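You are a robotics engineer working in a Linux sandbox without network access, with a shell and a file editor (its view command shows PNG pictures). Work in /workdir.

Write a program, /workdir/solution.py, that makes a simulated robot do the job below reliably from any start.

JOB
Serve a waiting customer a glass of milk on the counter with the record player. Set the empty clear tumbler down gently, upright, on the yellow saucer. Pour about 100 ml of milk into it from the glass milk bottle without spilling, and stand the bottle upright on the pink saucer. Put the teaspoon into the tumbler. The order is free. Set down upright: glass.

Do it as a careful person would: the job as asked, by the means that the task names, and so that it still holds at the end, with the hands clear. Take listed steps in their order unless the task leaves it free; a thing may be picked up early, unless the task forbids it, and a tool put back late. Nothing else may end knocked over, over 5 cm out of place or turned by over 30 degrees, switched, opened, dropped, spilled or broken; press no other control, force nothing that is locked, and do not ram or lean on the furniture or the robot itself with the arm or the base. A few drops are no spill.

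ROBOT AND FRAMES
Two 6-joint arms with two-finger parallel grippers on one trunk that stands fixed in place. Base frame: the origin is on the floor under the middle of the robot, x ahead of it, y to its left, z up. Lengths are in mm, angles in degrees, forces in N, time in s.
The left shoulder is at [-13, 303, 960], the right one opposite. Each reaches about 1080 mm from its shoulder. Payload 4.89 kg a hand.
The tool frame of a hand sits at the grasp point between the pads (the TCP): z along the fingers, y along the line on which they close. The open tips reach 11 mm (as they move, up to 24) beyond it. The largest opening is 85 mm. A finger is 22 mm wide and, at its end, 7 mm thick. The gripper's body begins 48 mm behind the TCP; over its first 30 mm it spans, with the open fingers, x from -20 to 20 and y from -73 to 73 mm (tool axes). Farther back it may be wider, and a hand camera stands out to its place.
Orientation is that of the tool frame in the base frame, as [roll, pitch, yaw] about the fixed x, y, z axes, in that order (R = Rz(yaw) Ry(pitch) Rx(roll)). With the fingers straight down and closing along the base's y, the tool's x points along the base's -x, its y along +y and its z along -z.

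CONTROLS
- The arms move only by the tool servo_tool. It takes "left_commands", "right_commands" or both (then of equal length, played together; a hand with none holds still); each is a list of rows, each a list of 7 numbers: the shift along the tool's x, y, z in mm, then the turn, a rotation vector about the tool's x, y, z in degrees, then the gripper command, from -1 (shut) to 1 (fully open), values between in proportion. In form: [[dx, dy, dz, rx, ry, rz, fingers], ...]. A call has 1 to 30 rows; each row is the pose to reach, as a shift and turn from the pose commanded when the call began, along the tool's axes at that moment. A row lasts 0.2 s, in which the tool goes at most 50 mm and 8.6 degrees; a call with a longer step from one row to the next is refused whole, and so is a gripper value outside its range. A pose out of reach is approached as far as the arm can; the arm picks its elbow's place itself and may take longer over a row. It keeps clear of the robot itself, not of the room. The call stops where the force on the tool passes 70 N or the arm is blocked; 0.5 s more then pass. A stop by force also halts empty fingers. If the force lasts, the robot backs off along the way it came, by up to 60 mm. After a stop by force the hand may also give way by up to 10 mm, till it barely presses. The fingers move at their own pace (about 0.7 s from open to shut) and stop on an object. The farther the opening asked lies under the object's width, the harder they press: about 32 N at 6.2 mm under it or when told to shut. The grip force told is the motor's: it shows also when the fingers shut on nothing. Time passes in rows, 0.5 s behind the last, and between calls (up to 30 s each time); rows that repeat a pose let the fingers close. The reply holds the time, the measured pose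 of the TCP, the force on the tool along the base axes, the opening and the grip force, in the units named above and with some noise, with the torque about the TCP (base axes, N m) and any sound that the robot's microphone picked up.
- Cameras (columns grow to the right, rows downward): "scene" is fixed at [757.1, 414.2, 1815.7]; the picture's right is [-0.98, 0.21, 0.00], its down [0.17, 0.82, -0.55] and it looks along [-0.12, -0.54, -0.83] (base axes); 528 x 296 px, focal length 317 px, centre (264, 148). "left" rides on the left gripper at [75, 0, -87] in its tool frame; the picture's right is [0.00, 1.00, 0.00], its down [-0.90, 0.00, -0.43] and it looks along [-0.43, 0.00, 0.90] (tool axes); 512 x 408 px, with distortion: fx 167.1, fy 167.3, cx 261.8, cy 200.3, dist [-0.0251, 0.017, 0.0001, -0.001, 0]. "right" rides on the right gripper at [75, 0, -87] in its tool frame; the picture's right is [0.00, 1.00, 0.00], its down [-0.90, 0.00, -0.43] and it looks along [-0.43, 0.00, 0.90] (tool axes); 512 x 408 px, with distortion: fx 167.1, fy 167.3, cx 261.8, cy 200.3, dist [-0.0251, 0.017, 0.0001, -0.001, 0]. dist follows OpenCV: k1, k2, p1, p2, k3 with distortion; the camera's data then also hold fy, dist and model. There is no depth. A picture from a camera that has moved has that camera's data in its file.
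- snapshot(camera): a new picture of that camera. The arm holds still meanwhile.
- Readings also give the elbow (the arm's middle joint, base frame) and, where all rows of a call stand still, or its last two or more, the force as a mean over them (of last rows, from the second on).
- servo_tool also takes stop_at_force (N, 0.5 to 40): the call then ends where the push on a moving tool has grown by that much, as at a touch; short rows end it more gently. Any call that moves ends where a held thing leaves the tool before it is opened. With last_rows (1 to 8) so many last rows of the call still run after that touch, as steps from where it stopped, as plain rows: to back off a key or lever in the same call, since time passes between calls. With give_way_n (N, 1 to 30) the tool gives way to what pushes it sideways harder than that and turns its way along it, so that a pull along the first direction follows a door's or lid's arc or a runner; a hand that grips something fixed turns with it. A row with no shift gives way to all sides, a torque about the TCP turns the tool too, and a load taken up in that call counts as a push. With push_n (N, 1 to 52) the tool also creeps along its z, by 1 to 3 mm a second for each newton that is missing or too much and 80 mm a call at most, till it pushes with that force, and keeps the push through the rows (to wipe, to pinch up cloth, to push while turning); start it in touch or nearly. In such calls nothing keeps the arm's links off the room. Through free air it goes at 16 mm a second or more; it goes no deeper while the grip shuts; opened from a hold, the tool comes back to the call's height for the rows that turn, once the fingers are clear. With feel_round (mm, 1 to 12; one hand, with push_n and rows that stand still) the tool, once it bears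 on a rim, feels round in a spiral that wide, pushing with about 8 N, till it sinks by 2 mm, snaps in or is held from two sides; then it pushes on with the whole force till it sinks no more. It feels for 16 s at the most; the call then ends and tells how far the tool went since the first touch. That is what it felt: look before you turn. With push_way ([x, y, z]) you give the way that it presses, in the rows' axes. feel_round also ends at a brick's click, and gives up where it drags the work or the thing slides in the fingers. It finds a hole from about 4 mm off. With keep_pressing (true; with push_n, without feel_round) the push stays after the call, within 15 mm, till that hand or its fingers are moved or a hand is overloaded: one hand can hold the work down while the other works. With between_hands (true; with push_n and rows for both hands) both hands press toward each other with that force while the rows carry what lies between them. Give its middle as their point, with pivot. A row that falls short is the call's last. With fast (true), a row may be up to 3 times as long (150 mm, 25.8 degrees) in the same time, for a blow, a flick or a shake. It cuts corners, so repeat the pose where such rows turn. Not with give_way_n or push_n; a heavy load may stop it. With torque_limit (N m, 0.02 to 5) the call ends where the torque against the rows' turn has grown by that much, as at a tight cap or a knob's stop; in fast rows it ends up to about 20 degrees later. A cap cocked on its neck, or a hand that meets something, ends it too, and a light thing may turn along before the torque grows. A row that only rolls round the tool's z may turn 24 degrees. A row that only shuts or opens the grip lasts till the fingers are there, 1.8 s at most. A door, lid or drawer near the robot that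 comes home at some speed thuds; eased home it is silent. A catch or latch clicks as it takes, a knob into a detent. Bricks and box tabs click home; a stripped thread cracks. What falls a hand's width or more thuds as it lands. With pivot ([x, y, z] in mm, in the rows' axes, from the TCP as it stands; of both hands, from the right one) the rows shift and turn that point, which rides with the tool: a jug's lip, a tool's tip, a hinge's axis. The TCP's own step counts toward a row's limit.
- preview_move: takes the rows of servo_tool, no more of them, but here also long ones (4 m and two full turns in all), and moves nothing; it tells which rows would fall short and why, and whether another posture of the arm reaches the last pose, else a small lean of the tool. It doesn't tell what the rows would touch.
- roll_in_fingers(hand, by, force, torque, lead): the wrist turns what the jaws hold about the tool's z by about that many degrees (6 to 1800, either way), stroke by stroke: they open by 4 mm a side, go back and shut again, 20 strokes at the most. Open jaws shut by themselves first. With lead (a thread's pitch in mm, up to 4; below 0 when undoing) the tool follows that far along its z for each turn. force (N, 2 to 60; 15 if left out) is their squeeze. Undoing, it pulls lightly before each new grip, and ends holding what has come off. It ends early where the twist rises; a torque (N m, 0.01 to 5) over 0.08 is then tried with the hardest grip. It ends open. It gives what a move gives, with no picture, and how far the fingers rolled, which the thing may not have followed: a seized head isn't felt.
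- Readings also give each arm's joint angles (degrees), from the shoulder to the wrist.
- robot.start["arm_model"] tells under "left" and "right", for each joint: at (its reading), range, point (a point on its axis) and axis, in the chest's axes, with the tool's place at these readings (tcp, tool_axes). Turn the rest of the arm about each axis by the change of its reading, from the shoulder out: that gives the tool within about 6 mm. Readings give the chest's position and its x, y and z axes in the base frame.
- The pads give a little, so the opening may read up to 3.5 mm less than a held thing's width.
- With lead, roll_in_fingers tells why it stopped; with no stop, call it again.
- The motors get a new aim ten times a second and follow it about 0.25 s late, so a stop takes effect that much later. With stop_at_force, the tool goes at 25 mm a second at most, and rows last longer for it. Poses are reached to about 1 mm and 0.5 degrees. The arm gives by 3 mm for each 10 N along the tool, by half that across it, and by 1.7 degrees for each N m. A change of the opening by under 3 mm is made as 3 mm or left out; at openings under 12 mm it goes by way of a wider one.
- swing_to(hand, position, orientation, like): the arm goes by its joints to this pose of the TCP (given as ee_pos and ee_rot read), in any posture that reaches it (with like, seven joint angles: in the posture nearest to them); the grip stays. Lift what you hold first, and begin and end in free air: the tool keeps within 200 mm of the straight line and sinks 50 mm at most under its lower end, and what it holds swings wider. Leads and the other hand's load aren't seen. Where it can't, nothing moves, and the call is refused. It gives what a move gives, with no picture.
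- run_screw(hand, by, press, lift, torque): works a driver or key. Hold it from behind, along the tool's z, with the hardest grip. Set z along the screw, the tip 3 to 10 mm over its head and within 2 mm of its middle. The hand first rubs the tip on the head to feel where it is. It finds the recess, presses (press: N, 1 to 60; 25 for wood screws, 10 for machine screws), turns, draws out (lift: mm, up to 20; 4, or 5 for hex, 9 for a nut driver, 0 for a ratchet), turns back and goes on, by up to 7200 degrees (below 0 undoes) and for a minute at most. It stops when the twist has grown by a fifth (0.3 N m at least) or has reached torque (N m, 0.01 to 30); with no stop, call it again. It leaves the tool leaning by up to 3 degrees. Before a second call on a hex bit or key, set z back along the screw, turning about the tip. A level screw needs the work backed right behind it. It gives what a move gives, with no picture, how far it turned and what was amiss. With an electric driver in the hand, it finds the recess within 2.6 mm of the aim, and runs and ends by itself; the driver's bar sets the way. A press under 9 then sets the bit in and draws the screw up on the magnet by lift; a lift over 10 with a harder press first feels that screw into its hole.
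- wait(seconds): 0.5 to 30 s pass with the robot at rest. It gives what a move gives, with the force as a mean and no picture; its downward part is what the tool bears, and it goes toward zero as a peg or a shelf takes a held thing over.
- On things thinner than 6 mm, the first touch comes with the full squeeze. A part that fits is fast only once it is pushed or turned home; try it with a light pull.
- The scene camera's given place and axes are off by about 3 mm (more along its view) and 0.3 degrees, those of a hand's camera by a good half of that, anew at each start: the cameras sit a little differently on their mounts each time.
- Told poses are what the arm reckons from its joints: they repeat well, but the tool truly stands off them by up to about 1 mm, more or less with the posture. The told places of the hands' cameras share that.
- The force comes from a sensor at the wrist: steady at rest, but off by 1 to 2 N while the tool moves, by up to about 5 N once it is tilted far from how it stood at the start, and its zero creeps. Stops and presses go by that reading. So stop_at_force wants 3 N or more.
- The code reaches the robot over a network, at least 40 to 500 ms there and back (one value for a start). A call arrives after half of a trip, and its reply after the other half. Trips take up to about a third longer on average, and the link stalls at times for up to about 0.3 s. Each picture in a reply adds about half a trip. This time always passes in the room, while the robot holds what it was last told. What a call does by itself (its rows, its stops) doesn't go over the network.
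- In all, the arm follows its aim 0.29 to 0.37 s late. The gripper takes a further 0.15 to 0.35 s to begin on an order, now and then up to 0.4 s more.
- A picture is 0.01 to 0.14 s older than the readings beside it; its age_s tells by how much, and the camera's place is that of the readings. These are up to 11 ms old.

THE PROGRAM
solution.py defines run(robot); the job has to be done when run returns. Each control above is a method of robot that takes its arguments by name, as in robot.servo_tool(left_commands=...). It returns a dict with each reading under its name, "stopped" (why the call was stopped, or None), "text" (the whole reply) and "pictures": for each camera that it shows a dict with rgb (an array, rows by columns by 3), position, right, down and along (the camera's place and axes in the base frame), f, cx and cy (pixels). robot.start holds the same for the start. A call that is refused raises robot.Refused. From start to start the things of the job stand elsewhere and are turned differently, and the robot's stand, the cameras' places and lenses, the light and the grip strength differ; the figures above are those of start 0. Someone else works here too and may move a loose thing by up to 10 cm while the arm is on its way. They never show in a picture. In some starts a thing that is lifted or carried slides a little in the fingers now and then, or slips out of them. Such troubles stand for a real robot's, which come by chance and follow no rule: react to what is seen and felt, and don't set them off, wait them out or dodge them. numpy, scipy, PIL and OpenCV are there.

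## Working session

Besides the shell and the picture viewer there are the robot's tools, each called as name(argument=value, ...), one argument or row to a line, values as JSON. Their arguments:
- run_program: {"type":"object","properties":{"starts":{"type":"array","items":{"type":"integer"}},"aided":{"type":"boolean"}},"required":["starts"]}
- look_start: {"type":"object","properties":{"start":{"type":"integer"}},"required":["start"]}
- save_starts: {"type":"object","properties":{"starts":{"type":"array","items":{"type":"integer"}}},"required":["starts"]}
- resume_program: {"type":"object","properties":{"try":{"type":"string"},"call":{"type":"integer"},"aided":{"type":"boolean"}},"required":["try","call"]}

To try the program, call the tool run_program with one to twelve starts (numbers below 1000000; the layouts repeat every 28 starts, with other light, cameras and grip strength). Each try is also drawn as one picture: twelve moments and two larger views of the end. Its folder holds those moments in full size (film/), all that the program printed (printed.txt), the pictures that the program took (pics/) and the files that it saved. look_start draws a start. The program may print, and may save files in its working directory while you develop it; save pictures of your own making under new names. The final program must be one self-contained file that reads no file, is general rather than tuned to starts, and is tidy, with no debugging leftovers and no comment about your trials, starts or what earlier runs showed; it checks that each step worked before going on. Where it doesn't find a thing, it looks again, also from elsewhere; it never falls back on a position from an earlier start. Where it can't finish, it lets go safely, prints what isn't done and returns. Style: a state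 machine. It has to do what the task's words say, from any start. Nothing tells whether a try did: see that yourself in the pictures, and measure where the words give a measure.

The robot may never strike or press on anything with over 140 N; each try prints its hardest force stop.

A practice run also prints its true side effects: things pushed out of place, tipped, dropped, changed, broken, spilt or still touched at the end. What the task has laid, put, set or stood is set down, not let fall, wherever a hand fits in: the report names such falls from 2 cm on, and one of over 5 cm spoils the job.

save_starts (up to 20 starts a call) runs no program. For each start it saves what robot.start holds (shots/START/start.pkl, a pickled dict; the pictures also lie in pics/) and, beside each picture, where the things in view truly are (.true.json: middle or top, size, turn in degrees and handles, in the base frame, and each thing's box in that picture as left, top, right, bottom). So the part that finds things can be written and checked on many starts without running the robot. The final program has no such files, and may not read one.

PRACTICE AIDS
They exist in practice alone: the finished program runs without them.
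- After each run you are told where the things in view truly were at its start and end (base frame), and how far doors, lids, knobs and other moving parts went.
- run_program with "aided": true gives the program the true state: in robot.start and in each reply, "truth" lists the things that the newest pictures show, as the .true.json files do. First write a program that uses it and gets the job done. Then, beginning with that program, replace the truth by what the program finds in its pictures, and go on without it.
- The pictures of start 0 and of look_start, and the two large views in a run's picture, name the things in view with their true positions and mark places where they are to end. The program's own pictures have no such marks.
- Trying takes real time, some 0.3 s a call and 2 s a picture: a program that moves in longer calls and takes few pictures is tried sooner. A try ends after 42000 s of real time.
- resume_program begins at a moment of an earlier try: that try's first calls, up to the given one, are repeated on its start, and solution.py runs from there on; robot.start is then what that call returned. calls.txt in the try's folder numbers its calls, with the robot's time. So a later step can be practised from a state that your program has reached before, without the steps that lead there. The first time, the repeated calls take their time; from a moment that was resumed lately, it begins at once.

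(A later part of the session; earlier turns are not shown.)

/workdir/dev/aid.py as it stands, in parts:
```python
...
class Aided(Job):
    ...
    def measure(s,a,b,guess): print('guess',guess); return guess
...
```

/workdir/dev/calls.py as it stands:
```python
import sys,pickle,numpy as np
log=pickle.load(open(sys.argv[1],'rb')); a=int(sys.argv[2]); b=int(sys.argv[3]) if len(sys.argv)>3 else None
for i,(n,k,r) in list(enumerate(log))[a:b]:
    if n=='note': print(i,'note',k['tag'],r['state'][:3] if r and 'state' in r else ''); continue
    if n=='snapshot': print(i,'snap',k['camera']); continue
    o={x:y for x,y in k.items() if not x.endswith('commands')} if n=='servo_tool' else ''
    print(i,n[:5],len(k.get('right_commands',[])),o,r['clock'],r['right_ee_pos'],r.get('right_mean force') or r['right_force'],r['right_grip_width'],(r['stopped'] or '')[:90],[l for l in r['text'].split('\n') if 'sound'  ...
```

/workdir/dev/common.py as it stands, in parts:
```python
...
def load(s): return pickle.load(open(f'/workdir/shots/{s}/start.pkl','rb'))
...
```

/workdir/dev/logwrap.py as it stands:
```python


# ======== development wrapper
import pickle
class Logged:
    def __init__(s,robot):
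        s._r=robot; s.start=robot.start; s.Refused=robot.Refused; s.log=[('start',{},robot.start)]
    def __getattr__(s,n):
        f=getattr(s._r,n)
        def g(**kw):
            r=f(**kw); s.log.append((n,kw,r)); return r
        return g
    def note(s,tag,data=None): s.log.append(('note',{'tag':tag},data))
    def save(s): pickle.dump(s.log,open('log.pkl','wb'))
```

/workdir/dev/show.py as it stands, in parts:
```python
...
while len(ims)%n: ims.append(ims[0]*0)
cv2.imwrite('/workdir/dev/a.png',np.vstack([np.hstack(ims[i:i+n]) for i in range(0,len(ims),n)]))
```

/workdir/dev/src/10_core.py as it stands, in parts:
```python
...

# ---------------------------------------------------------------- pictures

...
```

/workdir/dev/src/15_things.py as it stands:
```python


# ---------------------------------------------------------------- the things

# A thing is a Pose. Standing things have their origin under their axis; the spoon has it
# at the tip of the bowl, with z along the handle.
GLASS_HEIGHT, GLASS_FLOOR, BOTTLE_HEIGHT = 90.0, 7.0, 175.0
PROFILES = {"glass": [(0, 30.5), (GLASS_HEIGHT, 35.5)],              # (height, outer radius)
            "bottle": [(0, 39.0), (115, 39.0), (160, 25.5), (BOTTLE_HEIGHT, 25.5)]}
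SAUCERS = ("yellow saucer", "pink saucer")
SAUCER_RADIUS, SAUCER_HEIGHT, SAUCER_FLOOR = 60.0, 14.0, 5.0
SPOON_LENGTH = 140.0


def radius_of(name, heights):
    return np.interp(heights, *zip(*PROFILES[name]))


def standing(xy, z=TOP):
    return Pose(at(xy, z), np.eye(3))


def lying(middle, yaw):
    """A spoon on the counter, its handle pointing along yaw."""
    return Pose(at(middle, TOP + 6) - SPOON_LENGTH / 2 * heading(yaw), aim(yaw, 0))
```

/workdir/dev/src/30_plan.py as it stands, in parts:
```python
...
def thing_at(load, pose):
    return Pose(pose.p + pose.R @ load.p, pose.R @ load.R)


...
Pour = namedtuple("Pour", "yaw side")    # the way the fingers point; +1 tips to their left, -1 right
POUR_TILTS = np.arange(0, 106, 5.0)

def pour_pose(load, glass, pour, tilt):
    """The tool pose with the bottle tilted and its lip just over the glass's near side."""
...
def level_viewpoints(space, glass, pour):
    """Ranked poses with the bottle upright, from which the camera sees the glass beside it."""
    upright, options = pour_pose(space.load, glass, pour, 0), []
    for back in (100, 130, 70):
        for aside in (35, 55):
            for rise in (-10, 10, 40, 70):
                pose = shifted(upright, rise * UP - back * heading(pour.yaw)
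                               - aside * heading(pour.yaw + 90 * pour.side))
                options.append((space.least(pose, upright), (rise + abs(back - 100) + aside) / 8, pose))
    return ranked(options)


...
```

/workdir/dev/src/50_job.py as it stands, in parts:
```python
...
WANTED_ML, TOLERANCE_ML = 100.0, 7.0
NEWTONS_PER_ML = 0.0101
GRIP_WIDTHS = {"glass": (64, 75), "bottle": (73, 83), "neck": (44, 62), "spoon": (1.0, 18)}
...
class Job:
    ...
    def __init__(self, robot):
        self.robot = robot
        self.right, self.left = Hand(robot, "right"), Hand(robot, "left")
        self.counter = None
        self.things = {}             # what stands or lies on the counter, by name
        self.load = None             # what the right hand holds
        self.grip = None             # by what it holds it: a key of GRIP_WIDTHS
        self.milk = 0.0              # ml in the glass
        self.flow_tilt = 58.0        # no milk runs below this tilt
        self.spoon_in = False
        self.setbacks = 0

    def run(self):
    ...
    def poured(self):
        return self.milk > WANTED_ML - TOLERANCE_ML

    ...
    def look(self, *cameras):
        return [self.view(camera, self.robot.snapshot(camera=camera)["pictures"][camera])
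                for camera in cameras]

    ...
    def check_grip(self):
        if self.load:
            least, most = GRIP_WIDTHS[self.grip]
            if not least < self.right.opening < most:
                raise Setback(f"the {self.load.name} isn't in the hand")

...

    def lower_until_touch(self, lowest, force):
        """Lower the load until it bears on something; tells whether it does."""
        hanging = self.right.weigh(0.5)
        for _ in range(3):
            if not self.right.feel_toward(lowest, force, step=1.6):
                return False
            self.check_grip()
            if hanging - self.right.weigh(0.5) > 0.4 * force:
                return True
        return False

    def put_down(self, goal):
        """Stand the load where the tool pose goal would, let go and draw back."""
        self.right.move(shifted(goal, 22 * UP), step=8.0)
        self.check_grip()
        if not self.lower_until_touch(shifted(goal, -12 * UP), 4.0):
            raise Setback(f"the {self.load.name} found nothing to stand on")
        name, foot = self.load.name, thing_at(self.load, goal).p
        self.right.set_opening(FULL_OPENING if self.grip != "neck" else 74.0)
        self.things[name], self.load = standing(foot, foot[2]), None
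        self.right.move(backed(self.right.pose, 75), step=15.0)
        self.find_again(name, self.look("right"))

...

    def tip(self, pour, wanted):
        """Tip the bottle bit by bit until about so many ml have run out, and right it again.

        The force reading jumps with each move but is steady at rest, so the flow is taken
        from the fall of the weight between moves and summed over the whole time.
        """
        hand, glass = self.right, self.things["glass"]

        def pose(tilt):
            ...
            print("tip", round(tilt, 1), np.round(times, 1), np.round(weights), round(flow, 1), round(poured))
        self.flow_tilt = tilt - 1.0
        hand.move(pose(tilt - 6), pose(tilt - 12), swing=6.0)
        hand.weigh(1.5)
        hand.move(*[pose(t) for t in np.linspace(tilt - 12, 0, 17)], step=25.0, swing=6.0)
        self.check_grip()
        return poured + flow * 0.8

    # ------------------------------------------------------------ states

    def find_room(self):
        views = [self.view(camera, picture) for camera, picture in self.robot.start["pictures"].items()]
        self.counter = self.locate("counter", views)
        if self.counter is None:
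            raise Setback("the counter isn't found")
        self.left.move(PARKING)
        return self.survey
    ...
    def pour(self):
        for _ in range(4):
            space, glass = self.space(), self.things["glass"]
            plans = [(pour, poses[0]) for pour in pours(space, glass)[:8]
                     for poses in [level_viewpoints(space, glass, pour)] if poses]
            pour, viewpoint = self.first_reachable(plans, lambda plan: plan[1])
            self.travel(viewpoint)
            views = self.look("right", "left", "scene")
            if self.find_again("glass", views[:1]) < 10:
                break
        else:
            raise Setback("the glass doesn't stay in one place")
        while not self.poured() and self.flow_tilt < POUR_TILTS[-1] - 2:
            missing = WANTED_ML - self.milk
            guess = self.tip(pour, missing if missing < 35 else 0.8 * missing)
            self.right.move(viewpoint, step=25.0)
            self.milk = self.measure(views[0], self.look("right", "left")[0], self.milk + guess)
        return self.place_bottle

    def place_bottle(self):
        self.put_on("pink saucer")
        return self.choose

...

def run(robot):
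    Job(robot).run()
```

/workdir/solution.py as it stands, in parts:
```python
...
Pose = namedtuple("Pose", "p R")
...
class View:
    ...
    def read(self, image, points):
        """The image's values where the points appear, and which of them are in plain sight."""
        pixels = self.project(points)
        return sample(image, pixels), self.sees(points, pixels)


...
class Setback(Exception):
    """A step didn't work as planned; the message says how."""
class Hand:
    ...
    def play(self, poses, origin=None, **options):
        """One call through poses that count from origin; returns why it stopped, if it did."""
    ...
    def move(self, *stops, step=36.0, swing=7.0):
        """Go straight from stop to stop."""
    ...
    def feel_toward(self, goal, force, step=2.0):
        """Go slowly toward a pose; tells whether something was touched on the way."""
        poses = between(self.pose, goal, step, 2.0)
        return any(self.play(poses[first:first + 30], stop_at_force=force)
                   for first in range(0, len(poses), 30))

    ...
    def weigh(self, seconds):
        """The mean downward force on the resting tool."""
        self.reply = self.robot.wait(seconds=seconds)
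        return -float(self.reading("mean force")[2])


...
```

```bash
cd /workdir; python - <<'E'
import pickle
log=pickle.load(open('/workdir/runs/006_start0/log.pkl','rb'))
for i in list(range(44,58))+[120,130]+list(range(175,189)):
    n,k,r=log[i]
    if n=='note': continue
    print(i,n,r.get('right_ee_pos'),[ (t['centre'],t['tilt'],t['foot_top_z']) for t in r.get('truth',[]) if t['name']=='milk bottle'])
E
```

```text
44 snapshot None [([776.0, -144.0, 987.0], 0, [900.0, 1075.0])]
45 servo_tool [772.2, -144.6, 987.6] [([776.0, -144.0, 987.0], 0, [900.0, 1075.0])]
46 servo_tool [772.2, -144.2, 987.7] [([776.0, -143.0, 988.0], 0, [900.0, 1075.0])]
47 servo_tool [764.8, -147.5, 1015.8] [([769.0, -146.0, 1016.0], 0, [928.0, 1103.0])]
48 servo_tool [588.2, -203.0, 1022.7] [([592.0, -201.0, 1023.0], 0, [935.0, 1110.0])]
50 snapshot None [([592.0, -201.0, 1023.0], 0, [935.0, 1110.0])]
51 snapshot None [([592.0, -201.0, 1023.0], 0, [935.0, 1110.0])]
52 snapshot None [([592.0, -201.0, 1023.0], 0, [935.0, 1110.0])]
53 servo_tool [670.6, -141.9, 999.2] [([674.0, -140.0, 999.0], 58, [906.0, 1092.0])]
54 servo_tool [670.0, -141.7, 1000.1] [([673.0, -140.0, 1000.0], 60, [908.0, 1092.0])]
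55 wait [670.0, -141.7, 1000.1] [([673.0, -140.0, 1000.0], 60, [908.0, 1092.0])]
56 wait [670.0, -141.7, 1000.1] [([673.0, -140.0, 1000.0], 60, [908.0, 1092.0])]
57 wait [670.0, -141.7, 1000.1] [([673.0, -140.0, 1000.0], 60, [908.0, 1092.0])]
120 wait [669.5, -139.2, 1024.6] [([673.0, -138.0, 1024.0], 84, [960.0, 1089.0])]
130 servo_tool [668.8, -138.8, 1026.7] [([672.0, -137.0, 1027.0], 85, [965.0, 1088.0])]
175 servo_tool [684.8, 122.5, 1034.0] [([688.0, 124.0, 1034.0], 0, [946.0, 1121.0])]
177 snapshot None [([688.0, 124.0, 1034.0], 0, [946.0, 1122.0])]
178 snapshot None [([688.0, 124.0, 1034.0], 0, [946.0, 1121.0])]
179 snapshot None [([688.0, 124.0, 1034.0], 0, [946.0, 1122.0])]
180 servo_tool [681.8, 122.2, 1034.8] [([685.0, 124.0, 1035.0], 0, [947.0, 1122.0])]
181 servo_tool [682.1, 122.2, 1014.2] [([686.0, 124.0, 1014.0], 0, [926.0, 1102.0])]
182 wait [682.1, 122.2, 1014.4] [([686.0, 124.0, 1014.0], 0, [927.0, 1102.0])]
183 servo_tool [682.2, 122.4, 995.0] [([686.0, 124.0, 995.0], 0, [907.0, 1082.0])]
184 wait [681.9, 122.5, 995.1] [([685.0, 124.0, 995.0], 0, [907.0, 1082.0])]
185 servo_tool [681.9, 122.5, 995.1] [([685.0, 124.0, 995.0], 0, [907.0, 1083.0])]
186 wait [682.0, 122.5, 995.4] [([686.0, 124.0, 995.0], 0, [907.0, 1083.0])]
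187 servo_tool [682.1, 122.3, 995.0] [([686.0, 124.0, 995.0], 0, [907.0, 1082.0])]
188 wait [682.2, 122.3, 995.3] [([686.0, 124.0, 995.0], 0, [907.0, 1083.0])]
```

```bash
cd /workdir; python - <<'E'
import numpy as np
def V(t,floor=5,rb=36.5,rn=23.0):
    z=np.arange(floor+.25,175,.5); r=np.interp(z,[0,115,160,175],[rb,rb,rn,rn])
    th=np.radians(t)
    # height of point (x along pour dir,z): z cos - x sin ; lip at x=rn,z=175
    lip=175*np.cos(th)-rn*np.sin(th)
    x0=np.clip((z*np.cos(th)-lip)/np.sin(th)/r,-1,1)
    return ((np.arccos(x0)-x0*np.sqrt(1-x0**2))*r*r).sum()*.5/1000
for t in range(40,100,3): print(t,round(V(t)),round(V(t-.5)-V(t+.5),1), 'level',round(V(t)/4.185+5))
E
```

```text
40 576 1.8 level 143
43 570 2.2 level 141
46 562 2.8 level 139
49 553 3.3 level 137
52 542 3.9 level 135
55 529 4.7 level 132
58 514 5.6 level 128
61 495 6.8 level 123
64 473 8.5 level 118
67 444 10.9 level 111
70 406 14.3 level 102
73 358 17.2 level 91
76 305 18.1 level 78
79 250 18.2 level 65
82 196 17.7 level 52
85 145 16.7 level 40
88 97 15.2 level 28
91 54 12.8 level 18
94 21 8.8 level 10
97 6 2.7 level 6
```

```bash
cd /workdir/dev; python - <<'E'
import re
p='src/15_things.py'; s=open(p).read()
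s+='''

def kept_at(tilt):
    """How many ml stay in the bottle when it is tipped by so many degrees."""
    heights = np.arange(5.5, BOTTLE_HEIGHT)
    radii = radius_of("bottle", heights) - 2.5
    surface = np.clip((radii[-1] - (BOTTLE_HEIGHT - heights) / np.tan(np.radians(tilt))) / radii, -1, 1)
    return ((np.arccos(surface) - surface * np.sqrt(1 - surface ** 2)) * radii ** 2).sum() / 1000


def tilt_keeping(ml):
    tilts = np.arange(99.0, 40, -1)
    return float(np.interp(ml, [kept_at(tilt) for tilt in tilts], tilts))
'''
open(p,'w').write(s)
p='src/30_plan.py'; s=open(p).read()
s=s.replace('''        for aside in (35, 55):''','''        for aside in (80, 60, 40):''').replace("(rise + abs(back - 100) + aside) / 8","(rise + abs(back - 100) - aside) / 8")
s=s.replace("POUR_TILTS = np.arange(0, 106, 5.0)","POUR_TILTS = np.arange(0, 101, 5.0)")
open(p,'w').write(s)
p='src/50_job.py'; s=open(p).read()
a=s.index('    def lower_until_touch'); b=s.index('    def put_down')
s=s[:a]+'''    def lower_until_touch(self, lowest, force):
        """Lower the hand until it is stopped twice at one height; tells whether it was."""
        for attempt in range(4):
            height = self.right.pose.p[2]
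            if not self.right.feel_toward(lowest, force, step=1.6):
                return False
            self.check_grip()
            if attempt and height - self.right.pose.p[2] < 1.2:
                return True
        return False

'''+s[b:]
a=s.index('    def tip('); b=s.index('    # ------------------------------------------------------------ states')
s=s[:a]+'''    def tip(self, pour, wanted=None):
        """Tip the bottle in steps, and right it again once the wanted ml have run out.

        While it is unknown at which tilt the milk starts, the tipping ends when a steady flow
        is felt. The force reading jumps with each move, so the flow is felt between moves.
        """
        hand, glass = self.right, self.things["glass"]

        def pose(tilt):
            return pour_pose(self.load, glass, pour, tilt)

        tilt = tilt_keeping(self.in_bottle)
        hand.move(*[pose(t) for t in np.linspace(0, tilt - 3, 17)], step=25.0, swing=6.0)
        self.check_grip()
        hand.move(pose(tilt), swing=1.0)
        rest, felt = max(0.0, self.in_bottle - wanted) if wanted else 0.0, 0.0
        while self.in_bottle > rest and (wanted or felt < 10):
            self.in_bottle = max(rest, self.in_bottle - POUR_STEP_ML)
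            before, tilt = tilt, tilt_keeping(self.in_bottle)
            if hand.play([pose((before + tilt) / 2), pose(tilt)], origin=pose(before)):
                raise Setback("the bottle was stopped while pouring")
            weights = [hand.weigh(0.7) / NEWTONS_PER_ML for _ in range(3)]
            felt = max(0.0, felt + weights[0] - weights[-1] - 2.5)
            print("tip", round(tilt, 1), round(self.in_bottle), np.round(weights), round(felt, 1))
        hand.weigh(2.0)
        hand.move(pose(tilt - 6), pose(tilt - 12), swing=6.0)
        hand.weigh(1.5)
        hand.move(*[pose(t) for t in np.linspace(tilt - 12, 0, 17)], step=25.0, swing=6.0)
        self.check_grip()

'''+s[b:]
a=s.index('        while not self.poured() and self.flow_tilt'); b=s.index('    def place_bottle')
s=s[:a]+'''        while not self.poured() and self.in_bottle > 0:
            wanted = WANTED_ML - self.milk if self.milk > 15 else None
            self.tip(pour, wanted)
            self.right.move(viewpoint, step=25.0)
            self.milk = self.measure(views[0], self.look("right")[0], self.milk + (wanted or 60))
        return self.place_bottle

'''+s[b:]
s=s.replace("        self.flow_tilt = 58.0        # no milk runs below this tilt\n","        self.in_bottle = 520.0       # ml that the bottle holds at the most\n")
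s=s.replace("NEWTONS_PER_ML = 0.0101","POUR_STEP_ML, NEWTONS_PER_ML = 25.0, 0.0101")
open(p,'w').write(s)

s=open('aid.py').read()
s=s.replace("def run(robot):\n    robot=Logged(robot)\n    try: Aided(robot).run()","def run(robot):\n    robot=Logged(robot)\n    robot.job=Aided(robot)\n    try: robot.job.run()")
open('aid.py','w').write(s)
open('logwrap.py','w').write('''

# ======== development wrapper
import pickle,inspect
class Logged:
    def __init__(s,robot):
        s._r=robot; s.start=robot.start; s.Refused=robot.Refused; s.log=[('start',{},robot.start)]; s.job=None; s.last={}; s.rel=None
    def __getattr__(s,n):
        f=getattr(s._r,n)
        def g(**kw):
            r=f(**kw); s.log.append((n,kw,r)); s.watch(r); return r
        return g
    def watch(s,r):
        if 'right_ee_pos' not in r: return
        st=[f.function for f in inspect.stack()[2:8] if f.function not in('g','play','move','run','<genexpr>','<listcomp>')]
        snd=[l for l in r['text'].split('\\n') if 'sound' in l or 'hear' in l]
        if snd: print('  SOUND',len(s.log)-1,snd,st)
        if 'truth' not in r: return
        held=s.job.load.name if s.job and s.job.load else None
        if not held: s.rel=None
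        for t in r['truth']:
            nm={'glass':'glass','milk bottle':'bottle','teaspoon':'spoon','saucer':'saucer'}.get(t['name'])
            if not nm: continue
            c=np.array(t['centre'],float)
            if nm=='saucer': nm+=str(min([k[6:] for k in s.last if k[:6]=='saucer' and np.linalg.norm(s.last[k]-c)<110] or [len([k for k in s.last if k[:6]=='saucer'])],key=lambda k:np.linalg.norm(s.last.get('saucer%s'%k,c)-c)))
            if nm==held:
                R=Rotation.from_euler('xyz',r['right_ee_rot'],degrees=True).as_matrix(); q=R.T@(c-r['right_ee_pos'])
                th=thing_at(s.job.load,Pose(np.array(r['right_ee_pos']),R)); dt=t['tilt']-np.degrees(np.arccos(np.clip(th.R[2,2],-1,1))) if nm!='spoon' else 0
                if s.rel is None or np.linalg.norm(q-s.rel[0])>2.5 or abs(dt-s.rel[1])>2.5: print('  INHAND',len(s.log)-1,r['clock'],nm,q.round(1),round(dt,1),r['right_grip_width'],st); s.rel=(q,dt)
            elif nm in s.last and np.linalg.norm(s.last[nm]-c)>3: print('  MOVED',len(s.log)-1,r['clock'],nm,s.last[nm],c,t['tilt'],r['right_ee_pos'],st)
            s.last[nm]=c
    def note(s,tag,data=None): s.log.append(('note',{'tag':tag},data))
    def save(s): pickle.dump(s.log,open('log.pkl','wb'))
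''')
E
cat src/*.py logwrap.py aid.py > ../solution.py; python -c "
exec(open('/workdir/solution.py').read()); print([round(kept_at(t)) for t in (58,70,79,88,97)], tilt_keeping(520), tilt_keeping(0))"
```

```text
[514, 406, 250, 97, 6] 56.91009327013147 99.0
```

run_program(
  starts=[0,1,2],
  aided=true,
)

```text
start 0: the program ran to its end; ended at 241 s after 159 calls; force stops 0; side effects: none; picture: runs/007_start0/film.png
truly, at the start (base frame, mm): glass middle [1003.0, -235.0, 945.0], turned -122.0 degrees; saucer middle [632.0, -45.0, 907.0], turned -163.0 degrees; milk bottle middle [776.0, -144.0, 987.0], turned -19.0 degrees; saucer middle [686.0, 123.0, 907.0], turned -108.0 degrees; teaspoon middle [612.0, -281.0, 907.0], turned 109.0 degrees
truly, at the end (base frame, mm): glass middle [632.0, -45.0, 950.0], turned -100.0 degrees; saucer middle [632.0, -45.0, 907.0], turned -163.0 degrees; milk bottle middle [686.0, 123.0, 994.0], turned -14.0 degrees; saucer middle [686.0, 123.0, 907.0], turned -108.0 degrees; teaspoon middle [643.0, -35.0, 972.0], turned -140.0 degrees; record player power switch middle [723.0, -365.0, 975.0], turned to -0.0 degrees (shut 0.0, open 50.0); record platter middle [880.0, -510.0, 970.0], turned to -0.0 degrees (shut 0.0, open 360.0)
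truly, parts that move: record player power switch turns from 0 (shut) to 50 (open) degrees: -0 at the start, -0 to -0 on the way, -0 at the end; record platter turns from 0 (shut) to 360 (open) degrees: -0 at the start, -0 to -0 on the way, -0 at the end; record speed dial turns from 0 (shut) to 90 (open) degrees: 0 at the start, 0 to 0 on the way, 0 at the end; wine tap turns from 0 (shut) to 55 (open) degrees: 0 at the start, 0 to 0 on the way, 0 at the end; ribbon print button slides from 0 (shut) to 3 (open) mm: -0 at the start, -0 to -0 on the way, -0 at the end; ribbon printer power switch turns from 0 (shut) to 50 (open) degrees: -0 at the start, -0 to -0 on the way, -0 at the end; tag pad button slides from 0 (shut) to 3 (open) mm: -0 at the start, -0 to -0 on the way, -0 at the end; wrapping fifth column first drawer slides from 0 (shut) to 408 (open) mm: 0 at the start, 0 to 0 on the way, 0 at the end
  INHAND 24 23.9 glass [16.3  0.2 20.4] -0.0 70.4 ['grasp_and_lift', 'take_glass']
  INHAND 46 57.0 bottle [ 0.3 -0.3  3.1] -0.1 79.2 ['grasp_and_lift', 'take_bottle']
tip 61.1 495 [383. 384. 384.] 0.0
tip 64.3 470 [378. 377. 376.] 0.0
tip 66.9 445 [386. 386. 386.] 0.0
tip 69.0 420 [368. 366. 366.] 0.0
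tip 70.8 395 [336. 336. 338.] 0.0
tip 72.3 370 [374. 373. 375.] 0.0
tip 73.8 345 [314. 314. 315.] 0.0
tip 75.2 320 [390. 389. 389.] 0.0
tip 76.5 295 [332. 334. 333.] 0.0
tip 77.9 270 [385. 384. 383.] 0.0
tip 79.3 245 [354. 353. 356.] 0.0
tip 80.7 220 [339. 340. 337.] 0.0
tip 82.1 195 [383. 381. 376.] 4.4
tip 83.5 170 [243. 239. 234.] 10.8
guess 60.0
tip 85.0 145 [298. 292. 287.] 8.4
tip 85.9 130 [217. 211. 206.] 16.8
guess 100.0
  INHAND 159 222.1 spoon [53.6  0.2 17.5] 0 8.4 ['grasp_and_lift', 'take_spoon']
  INHAND 169 235.1 spoon [62.5  4.9 25.9] 0 0.0 ['feel_toward', 'place_spoon']
spoon touch True [ 0.70500709 -0.68805738  4.80040825]
Served, with 100 ml of milk.

start 1: the program ran to its end; ended at 233 s after 134 calls; force stops 0; side effects: teaspoon is still touched; picture: runs/007_start1/film.png
truly, at the start (base frame, mm): glass middle [969.0, -247.0, 945.0], turned 11.0 degrees; saucer middle [757.0, -69.0, 907.0], turned 24.0 degrees; milk bottle middle [1084.0, -249.0, 987.0], turned 19.0 degrees; saucer middle [660.0, 142.0, 907.0], turned 118.0 degrees; teaspoon middle [672.0, -195.0, 907.0], turned 8.0 degrees; record player power switch middle [723.0, -365.0, 975.0], turned to -0.0 degrees (shut 0.0, open 50.0); silk scarf middle [578.0, -764.0, 1204.0], its own corners [[504.0, -786.0, 1122.0], [644.0, -785.0, 1120.0], [652.0, -747.0, 1057.0], [512.0, -748.0, 1055.0]], 15% lying open
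truly, at the end (base frame, mm): glass middle [755.0, -73.0, 951.0], turned 16.0 degrees; saucer middle [757.0, -69.0, 907.0], turned 24.0 degrees; milk bottle middle [660.0, 142.0, 994.0], turned 55.0 degrees; saucer middle [660.0, 142.0, 907.0], turned 118.0 degrees; teaspoon middle [671.0, -185.0, 907.0], turned 17.0 degrees; record platter middle [880.0, -510.0, 970.0], turned to -0.0 degrees (shut 0.0, open 360.0); record player middle [875.0, -550.0, 942.0], turned -90.0 degrees; wrapping fifth column first drawer middle [779.0, -550.0, 706.0], slid to 0.0 (shut 0.0, open 408.0)
truly, parts that move: record player power switch turns from 0 (shut) to 50 (open) degrees: -0 at the start, -0 to -0 on the way, -0 at the end; record platter turns from 0 (shut) to 360 (open) degrees: -0 at the start, -0 to -0 on the way, -0 at the end; record speed dial turns from 0 (shut) to 90 (open) degrees: 0 at the start, 0 to 0 on the way, 0 at the end; wine tap turns from 0 (shut) to 55 (open) degrees: 0 at the start, 0 to 0 on the way, 0 at the end; ribbon print button slides from 0 (shut) to 3 (open) mm: -0 at the start, -0 to -0 on the way, -0 at the end; wrapping fifth column first drawer slides from 0 (shut) to 408 (open) mm: 0 at the start, 0 to 0 on the way, 0 at the end; ribbon printer power switch turns from 0 (shut) to 50 (open) degrees: -0 at the start, -0 to -0 on the way, -0 at the end; tag pad button slides from 0 (shut) to 3 (open) mm: -0 at the start, -0 to -0 on the way, -0 at the end
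  MOVED 19 20.4 glass [ 969. -247.  945.] [ 977. -185.  945.] 0 [918.5, -247.4, 1032.1] ['travel', 'line_up', 'take_glass']
  MOVED 22 22.0 glass [ 977. -185.  945.] [ 982. -148.  945.] 0 [918.2, -247.0, 1032.1] ['set_opening', 'line_up', 'take_glass']
  INHAND 28 30.8 glass [36.1 -3.2 36.7] 2.0 70.1 ['grasp_and_lift', 'take_glass']
  INHAND 50 63.7 bottle [-0.7  0.3  1.9] -0.1 78.7 ['grasp_and_lift', 'take_bottle']
tip 61.1 495 [742. 741. 742.] 0.0
tip 64.3 470 [717. 717. 719.] 0.0
tip 66.9 445 [757. 756. 755.] 0.0
tip 69.0 420 [744. 745. 744.] 0.0
tip 70.8 395 [739. 738. 739.] 0.0
tip 72.3 370 [766. 766. 767.] 0.0
tip 73.8 345 [775. 775. 775.] 0.0
tip 75.2 320 [722. 721. 720.] 0.0
tip 76.5 295 [739. 738. 740.] 0.0
tip 77.9 270 [775. 769. 763.] 9.4
tip 79.3 245 [730. 724. 721.] 15.8
guess 60.0
tip 80.7 220 [692. 685. 685.] 4.4
tip 81.5 205 [722. 721. 718.] 5.9
guess 100.0
  MOVED 150 233.1 spoon [ 672. -195.  907.] [ 671. -185.  907.] 3 [618.5, -202.2, 927.0] ['set_opening', 'grasp_and_lift', 'take_spoon']
take_spoon: the spoon isn't in the hand
Not done: the teaspoon isn't in the tumbler

start 2: the program ran to its end; ended at 230 s after 139 calls; force stops 0; side effects: spilled 8 ml or g; teaspoon is still touched; something was spilt; picture: runs/007_start2/film.png
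truly, at the start (base frame, mm): glass middle [896.0, -142.0, 945.0], turned 31.0 degrees; saucer middle [693.0, -89.0, 907.0], turned -105.0 degrees; milk bottle middle [1020.0, -88.0, 987.0], turned -105.0 degrees; saucer middle [710.0, 129.0, 907.0], turned -171.0 degrees; teaspoon middle [670.0, -274.0, 907.0], turned 72.0 degrees
truly, at the end (base frame, mm): glass middle [693.0, -89.0, 950.0], turned 41.0 degrees; saucer middle [693.0, -89.0, 907.0], turned -105.0 degrees; milk bottle middle [711.0, 129.0, 994.0], turned -98.0 degrees; saucer middle [710.0, 129.0, 907.0], turned -170.0 degrees; teaspoon middle [672.0, -274.0, 907.0], turned 74.0 degrees; record player power switch middle [773.0, -365.0, 975.0], turned to -0.0 degrees (shut 0.0, open 50.0); record platter middle [930.0, -510.0, 970.0], turned to -0.0 degrees (shut 0.0, open 360.0); record player middle [925.0, -550.0, 942.0], turned -90.0 degrees; wrapping fifth column first drawer middle [829.0, -550.0, 706.0], slid to 0.0 (shut 0.0, open 408.0)
truly, parts that move: record player power switch turns from 0 (shut) to 50 (open) degrees: -0 at the start, -0 to -0 on the way, -0 at the end; record platter turns from 0 (shut) to 360 (open) degrees: -0 at the start, -0 to -0 on the way, -0 at the end; record speed dial turns from 0 (shut) to 90 (open) degrees: 0 at the start, 0 to 0 on the way, 0 at the end; wine tap turns from 0 (shut) to 55 (open) degrees: 0 at the start, 0 to 0 on the way, 0 at the end; ribbon print button slides from 0 (shut) to 3 (open) mm: -0 at the start, -0 to -0 on the way, -0 at the end; wrapping fifth column first drawer slides from 0 (shut) to 408 (open) mm: 0 at the start, 0 to 0 on the way, 0 at the end; ribbon printer power switch turns from 0 (shut) to 50 (open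) degrees: -0 at the start, -0 to -0 on the way, -0 at the end; tag pad button slides from 0 (shut) to 3 (open) mm: -0 at the start, -0 to -0 on the way, -0 at the end
  INHAND 24 25.0 glass [16.8  1.  20.1] -0.1 70.0 ['grasp_and_lift', 'take_glass']
  INHAND 46 59.0 bottle [-0.8 -1.   3.1] -0.1 78.4 ['grasp_and_lift', 'take_bottle']
  INHAND 47 64.4 bottle [-11.1  -0.8   2.6] 3.9 77.5 ['travel', 'pour']
  INHAND 52 70.7 bottle [-10.4  -0.4   2.5] 0.1 77.5 ['tip', 'pour']
tip 61.1 495 [696. 694. 692.] 1.5
tip 64.3 470 [722. 720. 720.] 0.9
tip 66.9 445 [664. 661. 660.] 2.4
tip 69.0 420 [693. 692. 691.] 1.9
tip 70.8 395 [686. 685. 688.] 0.0
tip 72.3 370 [725. 727. 726.] 0.0
tip 73.8 345 [737. 738. 738.] 0.0
tip 75.2 320 [761. 763. 763.] 0.0
tip 76.5 295 [765. 763. 763.] 0.0
tip 77.9 270 [732. 732. 730.] 0.0
tip 79.3 245 [712. 711. 713.] 0.0
tip 80.7 220 [751. 744. 740.] 9.4
tip 82.1 195 [685. 677. 671.] 20.7
  INHAND 109 153.1 bottle [-11.1  -0.8   2.9] 2.9 77.5 ['tip', 'pour']
guess 60.0
  INHAND 113 161.1 bottle [-10.2  -0.2   2.7] -0.2 77.5 ['tip', 'pour']
tip 83.5 170 [676. 668. 659.] 14.3
tip 84.4 155 [591. 584. 580.] 22.7
  INHAND 126 184.2 bottle [-10.3  -0.5   2.9] 3.0 77.5 ['tip', 'pour']
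guess 100.0
  INHAND 130 192.9 bottle [-17.6  -0.2   3.1] 4.8 77.5 ['travel', 'put_on', 'place_bottle']
  INHAND 139 201.0 bottle [-18.5   0.3   6.1] 2.8 85.2 ['set_opening', 'put_down', 'put_on', 'place_bottle']
take_spoon: the spoon isn't in the hand
Not done: the teaspoon isn't in the tumbler
```

```bash
cd /workdir; ls runs; python dev/calls.py runs/007_start1/log.pkl 17 36; echo; python dev/calls.py runs/007_start1/log.pkl 138; echo;  python dev/calls.py runs/007_start2/log.pkl 142; echo; python dev/calls.py runs/007_start0/log.pkl 150
```

```text
003_start0
004_start0
005_start0
006_start0
007_start0
007_start1
007_start2
17 snap scene
18 servo 1 {} 17.2 [629.9, -20.7, 1190.1] [0.58, -1.14, -0.58] 85.2  
19 servo 11 {} 20.4 [918.5, -247.4, 1032.1] [1.1, -2.4, -1.1] 85.2  
20 note look ['line_up', 'take_glass', 'run']
21 snap right
22 servo 1 {} 22.0 [918.2, -247.0, 1032.1] [1.18, -2.34, -1.28] 85.2  
23 servo 4 {} 23.9 [931.3, -153.4, 1032.4] [1.9, -2.0, -1.3] 85.2  
24 note look ['line_up', 'take_glass', 'run']
25 snap right
26 servo 7 {} 26.6 [982.1, -148.0, 970.6] [1.0, -2.0, -1.7] 85.2  
27 servo 1 {} 28.9 [982.0, -148.2, 971.2] [0.94, -2.07, -1.18] 70.1  
28 servo 5 {} 30.8 [973.9, -150.4, 998.3] [1.3, -2.5, -3.5] 70.1  
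29 servo 9 {} 33.6 [756.6, -69.5, 1018.1] [1.4, -1.7, -2.7] 70.1  
30 note look ['put_on', 'place_glass', 'run']
31 snap right
32 snap left
33 snap scene
34 servo 2 {} 36.1 [756.7, -69.6, 1018.4] [1.4, -1.8, -2.5] 70.1  
35 servo 4 {} 37.8 [757.2, -69.1, 1002.6] [2.3, -2.1, 4.8] 70.1  

138 snap right
139 servo 11 {} 208.1 [638.6, -260.5, 1186.0] [2.1, -1.5, -1.7] 85.2  
140 swing 0  212.5 [590.6, -266.6, 1154.9] [1.7, -1.7, -1.8] 85.2  
141 servo 1 {} 214.2 [590.6, -266.4, 1154.6] [1.74, -1.75, -1.75] 28.3  
142 servo 9 {} 216.8 [619.0, -202.5, 1124.5] [0.7, -0.8, -0.7] 28.3  
143 servo 26 {} 222.9 [618.9, -202.6, 1125.4] [0.0, -0.4, -0.1] 28.3  
144 servo 4 {} 224.6 [618.1, -202.5, 1004.1] [0.0, -0.2, -0.1] 28.3  
145 note look ['line_up', 'take_spoon', 'run']
146 snap right
147 servo 6 {} 227.1 [618.5, -202.6, 941.3] [0.1, -0.4, -0.3] 28.3  
148 servo 12 {'stop_at_force': 4.0} 230.1 [618.5, -202.3, 923.6] [0.1, -0.2, 0.8] 28.3 stopped in row 11 (right hand): the force on the tool changed by as much as was asked; the 
149 servo 2 {} 231.4 [618.6, -202.2, 925.6] [0.2, 0.3, -0.7] 28.3  
150 servo 1 {} 233.1 [618.5, -202.2, 927.0] [0.04, -0.19, 1.91] 0.0  

142 snap right
143 servo 11 {} 206.3 [640.3, -271.6, 1186.7] [-0.2, 0.9, -2.0] 85.2  
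144 swing 0  210.9 [594.5, -277.5, 1154.8] [0.3, 0.0, -0.9] 85.2  
145 servo 1 {} 212.7 [594.1, -278.2, 1154.4] [-0.27, 0.4, -0.7] 28.1  
146 servo 9 {} 215.3 [652.5, -325.3, 1125.0] [-0.1, 0.4, 0.1] 28.1  
147 servo 16 {} 219.4 [653.7, -324.8, 1125.2] [0.2, -0.3, 0.4] 28.1  
148 servo 4 {} 221.0 [653.6, -325.6, 1003.7] [-0.4, 0.5, -0.2] 28.1  
149 note look ['line_up', 'take_spoon', 'run']
150 snap right
151 servo 6 {} 223.3 [653.8, -325.7, 942.2] [-0.1, 0.3, 0.2] 28.1  
152 servo 13 {'stop_at_force': 4.0} 226.4 [653.8, -325.6, 923.8] [0.1, 0.1, 0.8] 28.1 stopped in row 12 (right hand): the force on the tool changed by as much as was asked; the 
153 servo 2 {} 227.6 [653.8, -325.5, 925.7] [0.1, -0.1, 0.3] 28.1  
154 servo 1 {} 229.4 [653.7, -325.5, 927.3] [-0.62, 0.3, 2.92] 0.0  

150 servo 9 {} 208.3 [629.2, -332.0, 1124.6] [-0.2, 0.1, 0.8] 28.4  
151 servo 11 {} 211.2 [630.1, -332.3, 1125.2] [0.1, 0.1, 1.0] 28.4  
152 servo 4 {} 212.6 [629.2, -330.7, 1003.6] [0.6, -0.1, 0.8] 28.4  
153 note look ['line_up', 'take_spoon', 'run']
154 snap right
155 servo 6 {} 214.7 [629.5, -333.1, 942.7] [-0.2, -0.2, 0.6] 28.4  
156 servo 13 {'stop_at_force': 4.0} 217.8 [629.3, -332.3, 923.8] [0.0, 0.0, 1.1] 28.4 stopped in row 13 (right hand): the force on the tool changed by as much as was asked; the 
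157 servo 2 {} 218.9 [629.5, -331.5, 925.5] [-0.2, 0.0, 0.4] 28.4  
158 servo 1 {} 220.3 [629.4, -331.4, 926.0] [-0.15, 0.28, 1.35] 8.4  
159 servo 5 {} 222.1 [621.9, -332.9, 953.3] [0.4, 0.3, -0.5] 8.4  
160 note look ['take_spoon', 'run', 'run']
161 snap right
162 snap left
163 servo 17 {} 226.4 [621.4, -332.7, 1125.2] [0.2, 0.0, 0.4] 8.4  
164 servo 12 {} 229.7 [640.3, -39.6, 1150.3] [2.4, -2.2, 0.9] 8.4  
165 note look ['place_spoon', 'run', 'run']
166 snap right
167 snap left
168 servo 10 {} 232.6 [642.2, -40.4, 1054.4] [2.1, -1.5, 1.3] 8.4  
169 servo 17 {'stop_at_force': 3.0} 235.1 [642.4, -40.5, 1039.6] [2.2, -1.4, 2.3] 0.0 stopped in row 11 (right hand): the held thing left the tool; the commanded pose is now th 
170 note look ['place_spoon', 'run', 'run']
171 snap right
172 snap left
173 servo 1 {} 236.9 [642.3, -40.5, 1039.5] [2.47, -1.34, 2.31] 30.0  
174 servo 6 {} 238.8 [581.9, -67.2, 1063.3] [3.2, -0.7, 1.5] 30.0  
175 note look ['place_spoon', 'run', 'run']
176 snap right
177 snap left
178 servo 7 {} 241.1 [589.9, -265.4, 1155.3] [1.8, -0.9, 1.1] 30.0  
```

View /workdir/runs/007_start2/film.png

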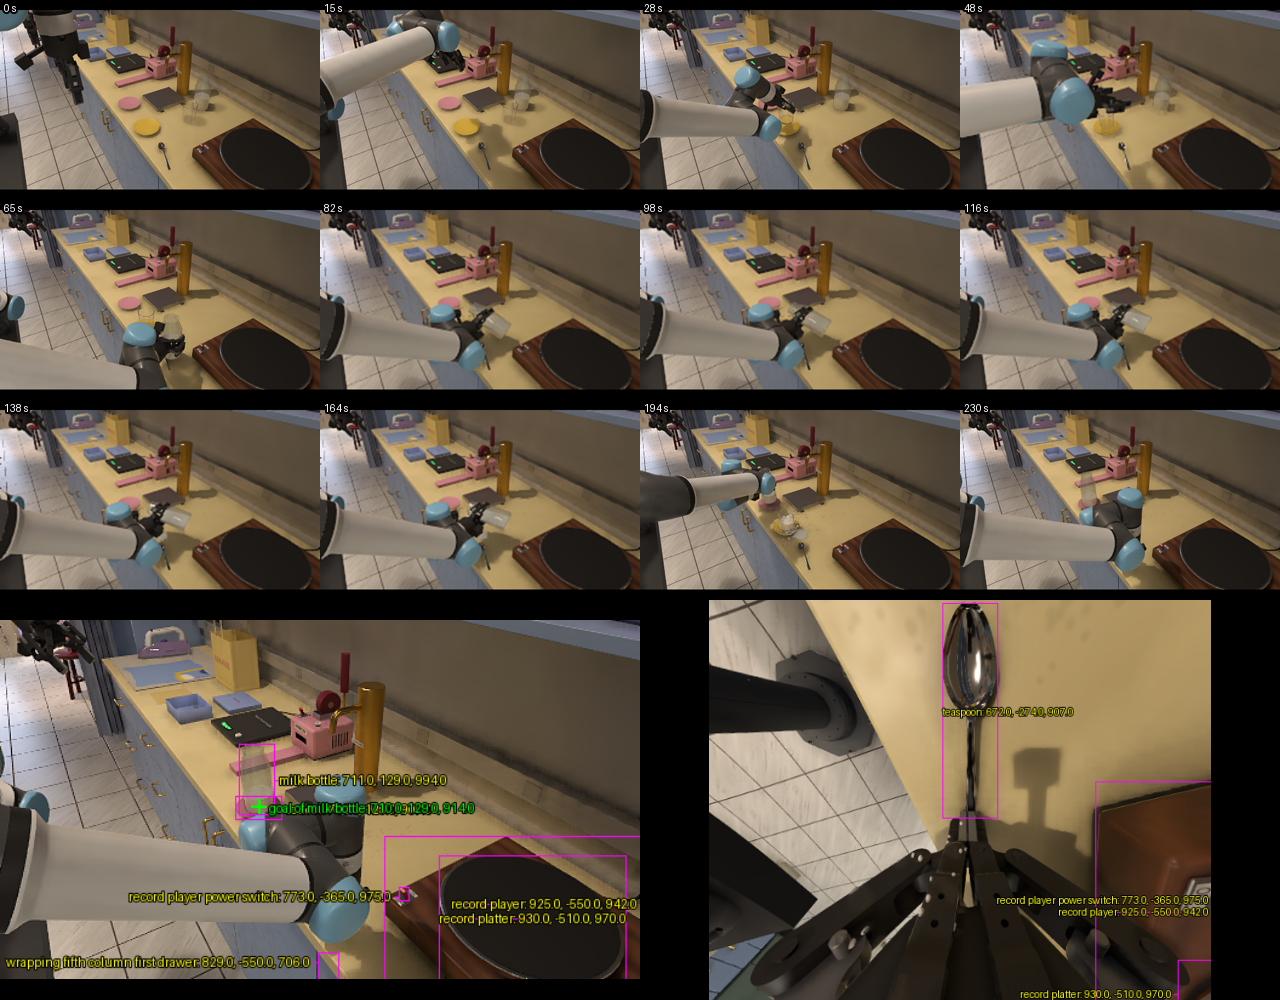

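```bash
cd /workdir/dev; cat > multi.py <<'E'
import sys,pickle,cv2,numpy as np,glob
# multi.py ncols scale run:idx[,idx] ...
n=int(sys.argv[1]); sc=float(sys.argv[2]); ims=[]
for a in sys.argv[3:]:
    run,idx=a.split(':'); log=pickle.load(open(f'/workdir/runs/{run.replace("_","_start")}/log.pkl','rb'))
    for i in map(int,idx.split(',')):
        nme,kw,r=log[i]; p=r['pictures'][kw['camera']]['rgb'][:,:512,::-1]
        im=np.zeros((408,512,3),np.uint8); im[:p.shape[0],:p.shape[1]]=np.clip(p*(130/np.percentile(p,80))*1.25,0,255)
        im=cv2.resize(im,None,fx=sc,fy=sc,interpolation=cv2.INTER_AREA if sc<1 else cv2.INTER_CUBIC)
        cv2.putText(im,f'{run} {i}',(5,15),0,0.5,(0,255,0),1); ims.append(im)
while len(ims)%n: ims.append(ims[0]*0)
cv2.imwrite('/workdir/dev/a.png',np.vstack([np.hstack(ims[i:i+n]) for i in range(0,len(ims),n)]))
E
cat > snaps.py <<'E'
import sys,pickle
for run in sys.argv[1:]:
    log=pickle.load(open(f'/workdir/runs/{run.replace("_","_start")}/log.pkl','rb')); o=[]
    for i,(n,k,r) in enumerate(log):
        if n=='note': st=[s for s in r['state'] if s not in('run','look')]
        if n=='snapshot': o.append(f"{i}{k['camera'][0]}:{'/'.join(st[:2])}")
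    print(run,' '.join(o))
E
python snaps.py 007_0 007_1 007_2; python multi.py 3 1 007_0:27 007_1:31 007_2:27 007_0:49 007_2:49,132 007_0:161,166,171
```

```text
007_0 5r:survey/<module> 8r:survey/<module> 11r:survey/<module> 14r:survey/<module> 16l:survey/<module> 17s:survey/<module> 21r:line_up/take_glass 27r:put_on/place_glass 28l:put_on/place_glass 29s:put_on/place_glass 37r:put_down/put_on 43r:line_up/take_bottle 49r:pour/<module> 50l:pour/<module> 51s:pour/<module> 116r:pour/<module> 133r:pour/<module> 136r:put_on/place_bottle 137l:put_on/place_bottle 138s:put_on/place_bottle 146r:put_down/put_on 154r:line_up/take_spoon 161r:take_spoon/<module> 162l:take_spoon/<module> 166r:place_spoon/<module> 167l:place_spoon/<module> 171r:place_spoon/<module> 172l:place_spoon/<module> 176r:place_spoon/<module> 177l:place_spoon/<module>
007_1 5r:survey/<module> 8r:survey/<module> 11r:survey/<module> 14r:survey/<module> 16l:survey/<module> 17s:survey/<module> 21r:line_up/take_glass 25r:line_up/take_glass 31r:put_on/place_glass 32l:put_on/place_glass 33s:put_on/place_glass 41r:put_down/put_on 47r:line_up/take_bottle 53r:pour/<module> 54l:pour/<module> 55s:pour/<module> 108r:pour/<module> 125r:pour/<module> 128r:put_on/place_bottle 129l:put_on/place_bottle 130s:put_on/place_bottle 138r:put_down/put_on 146r:line_up/take_spoon
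007_2 5r:survey/<module> 8r:survey/<module> 11r:survey/<module> 14r:survey/<module> 16l:survey/<module> 17s:survey/<module> 21r:line_up/take_glass 27r:put_on/place_glass 28l:put_on/place_glass 29s:put_on/place_glass 37r:put_down/put_on 43r:line_up/take_bottle 49r:pour/<module> 50l:pour/<module> 51s:pour/<module> 112r:pour/<module> 129r:pour/<module> 132r:put_on/place_bottle 133l:put_on/place_bottle 134s:put_on/place_bottle 142r:put_down/put_on 150r:line_up/take_spoon
```

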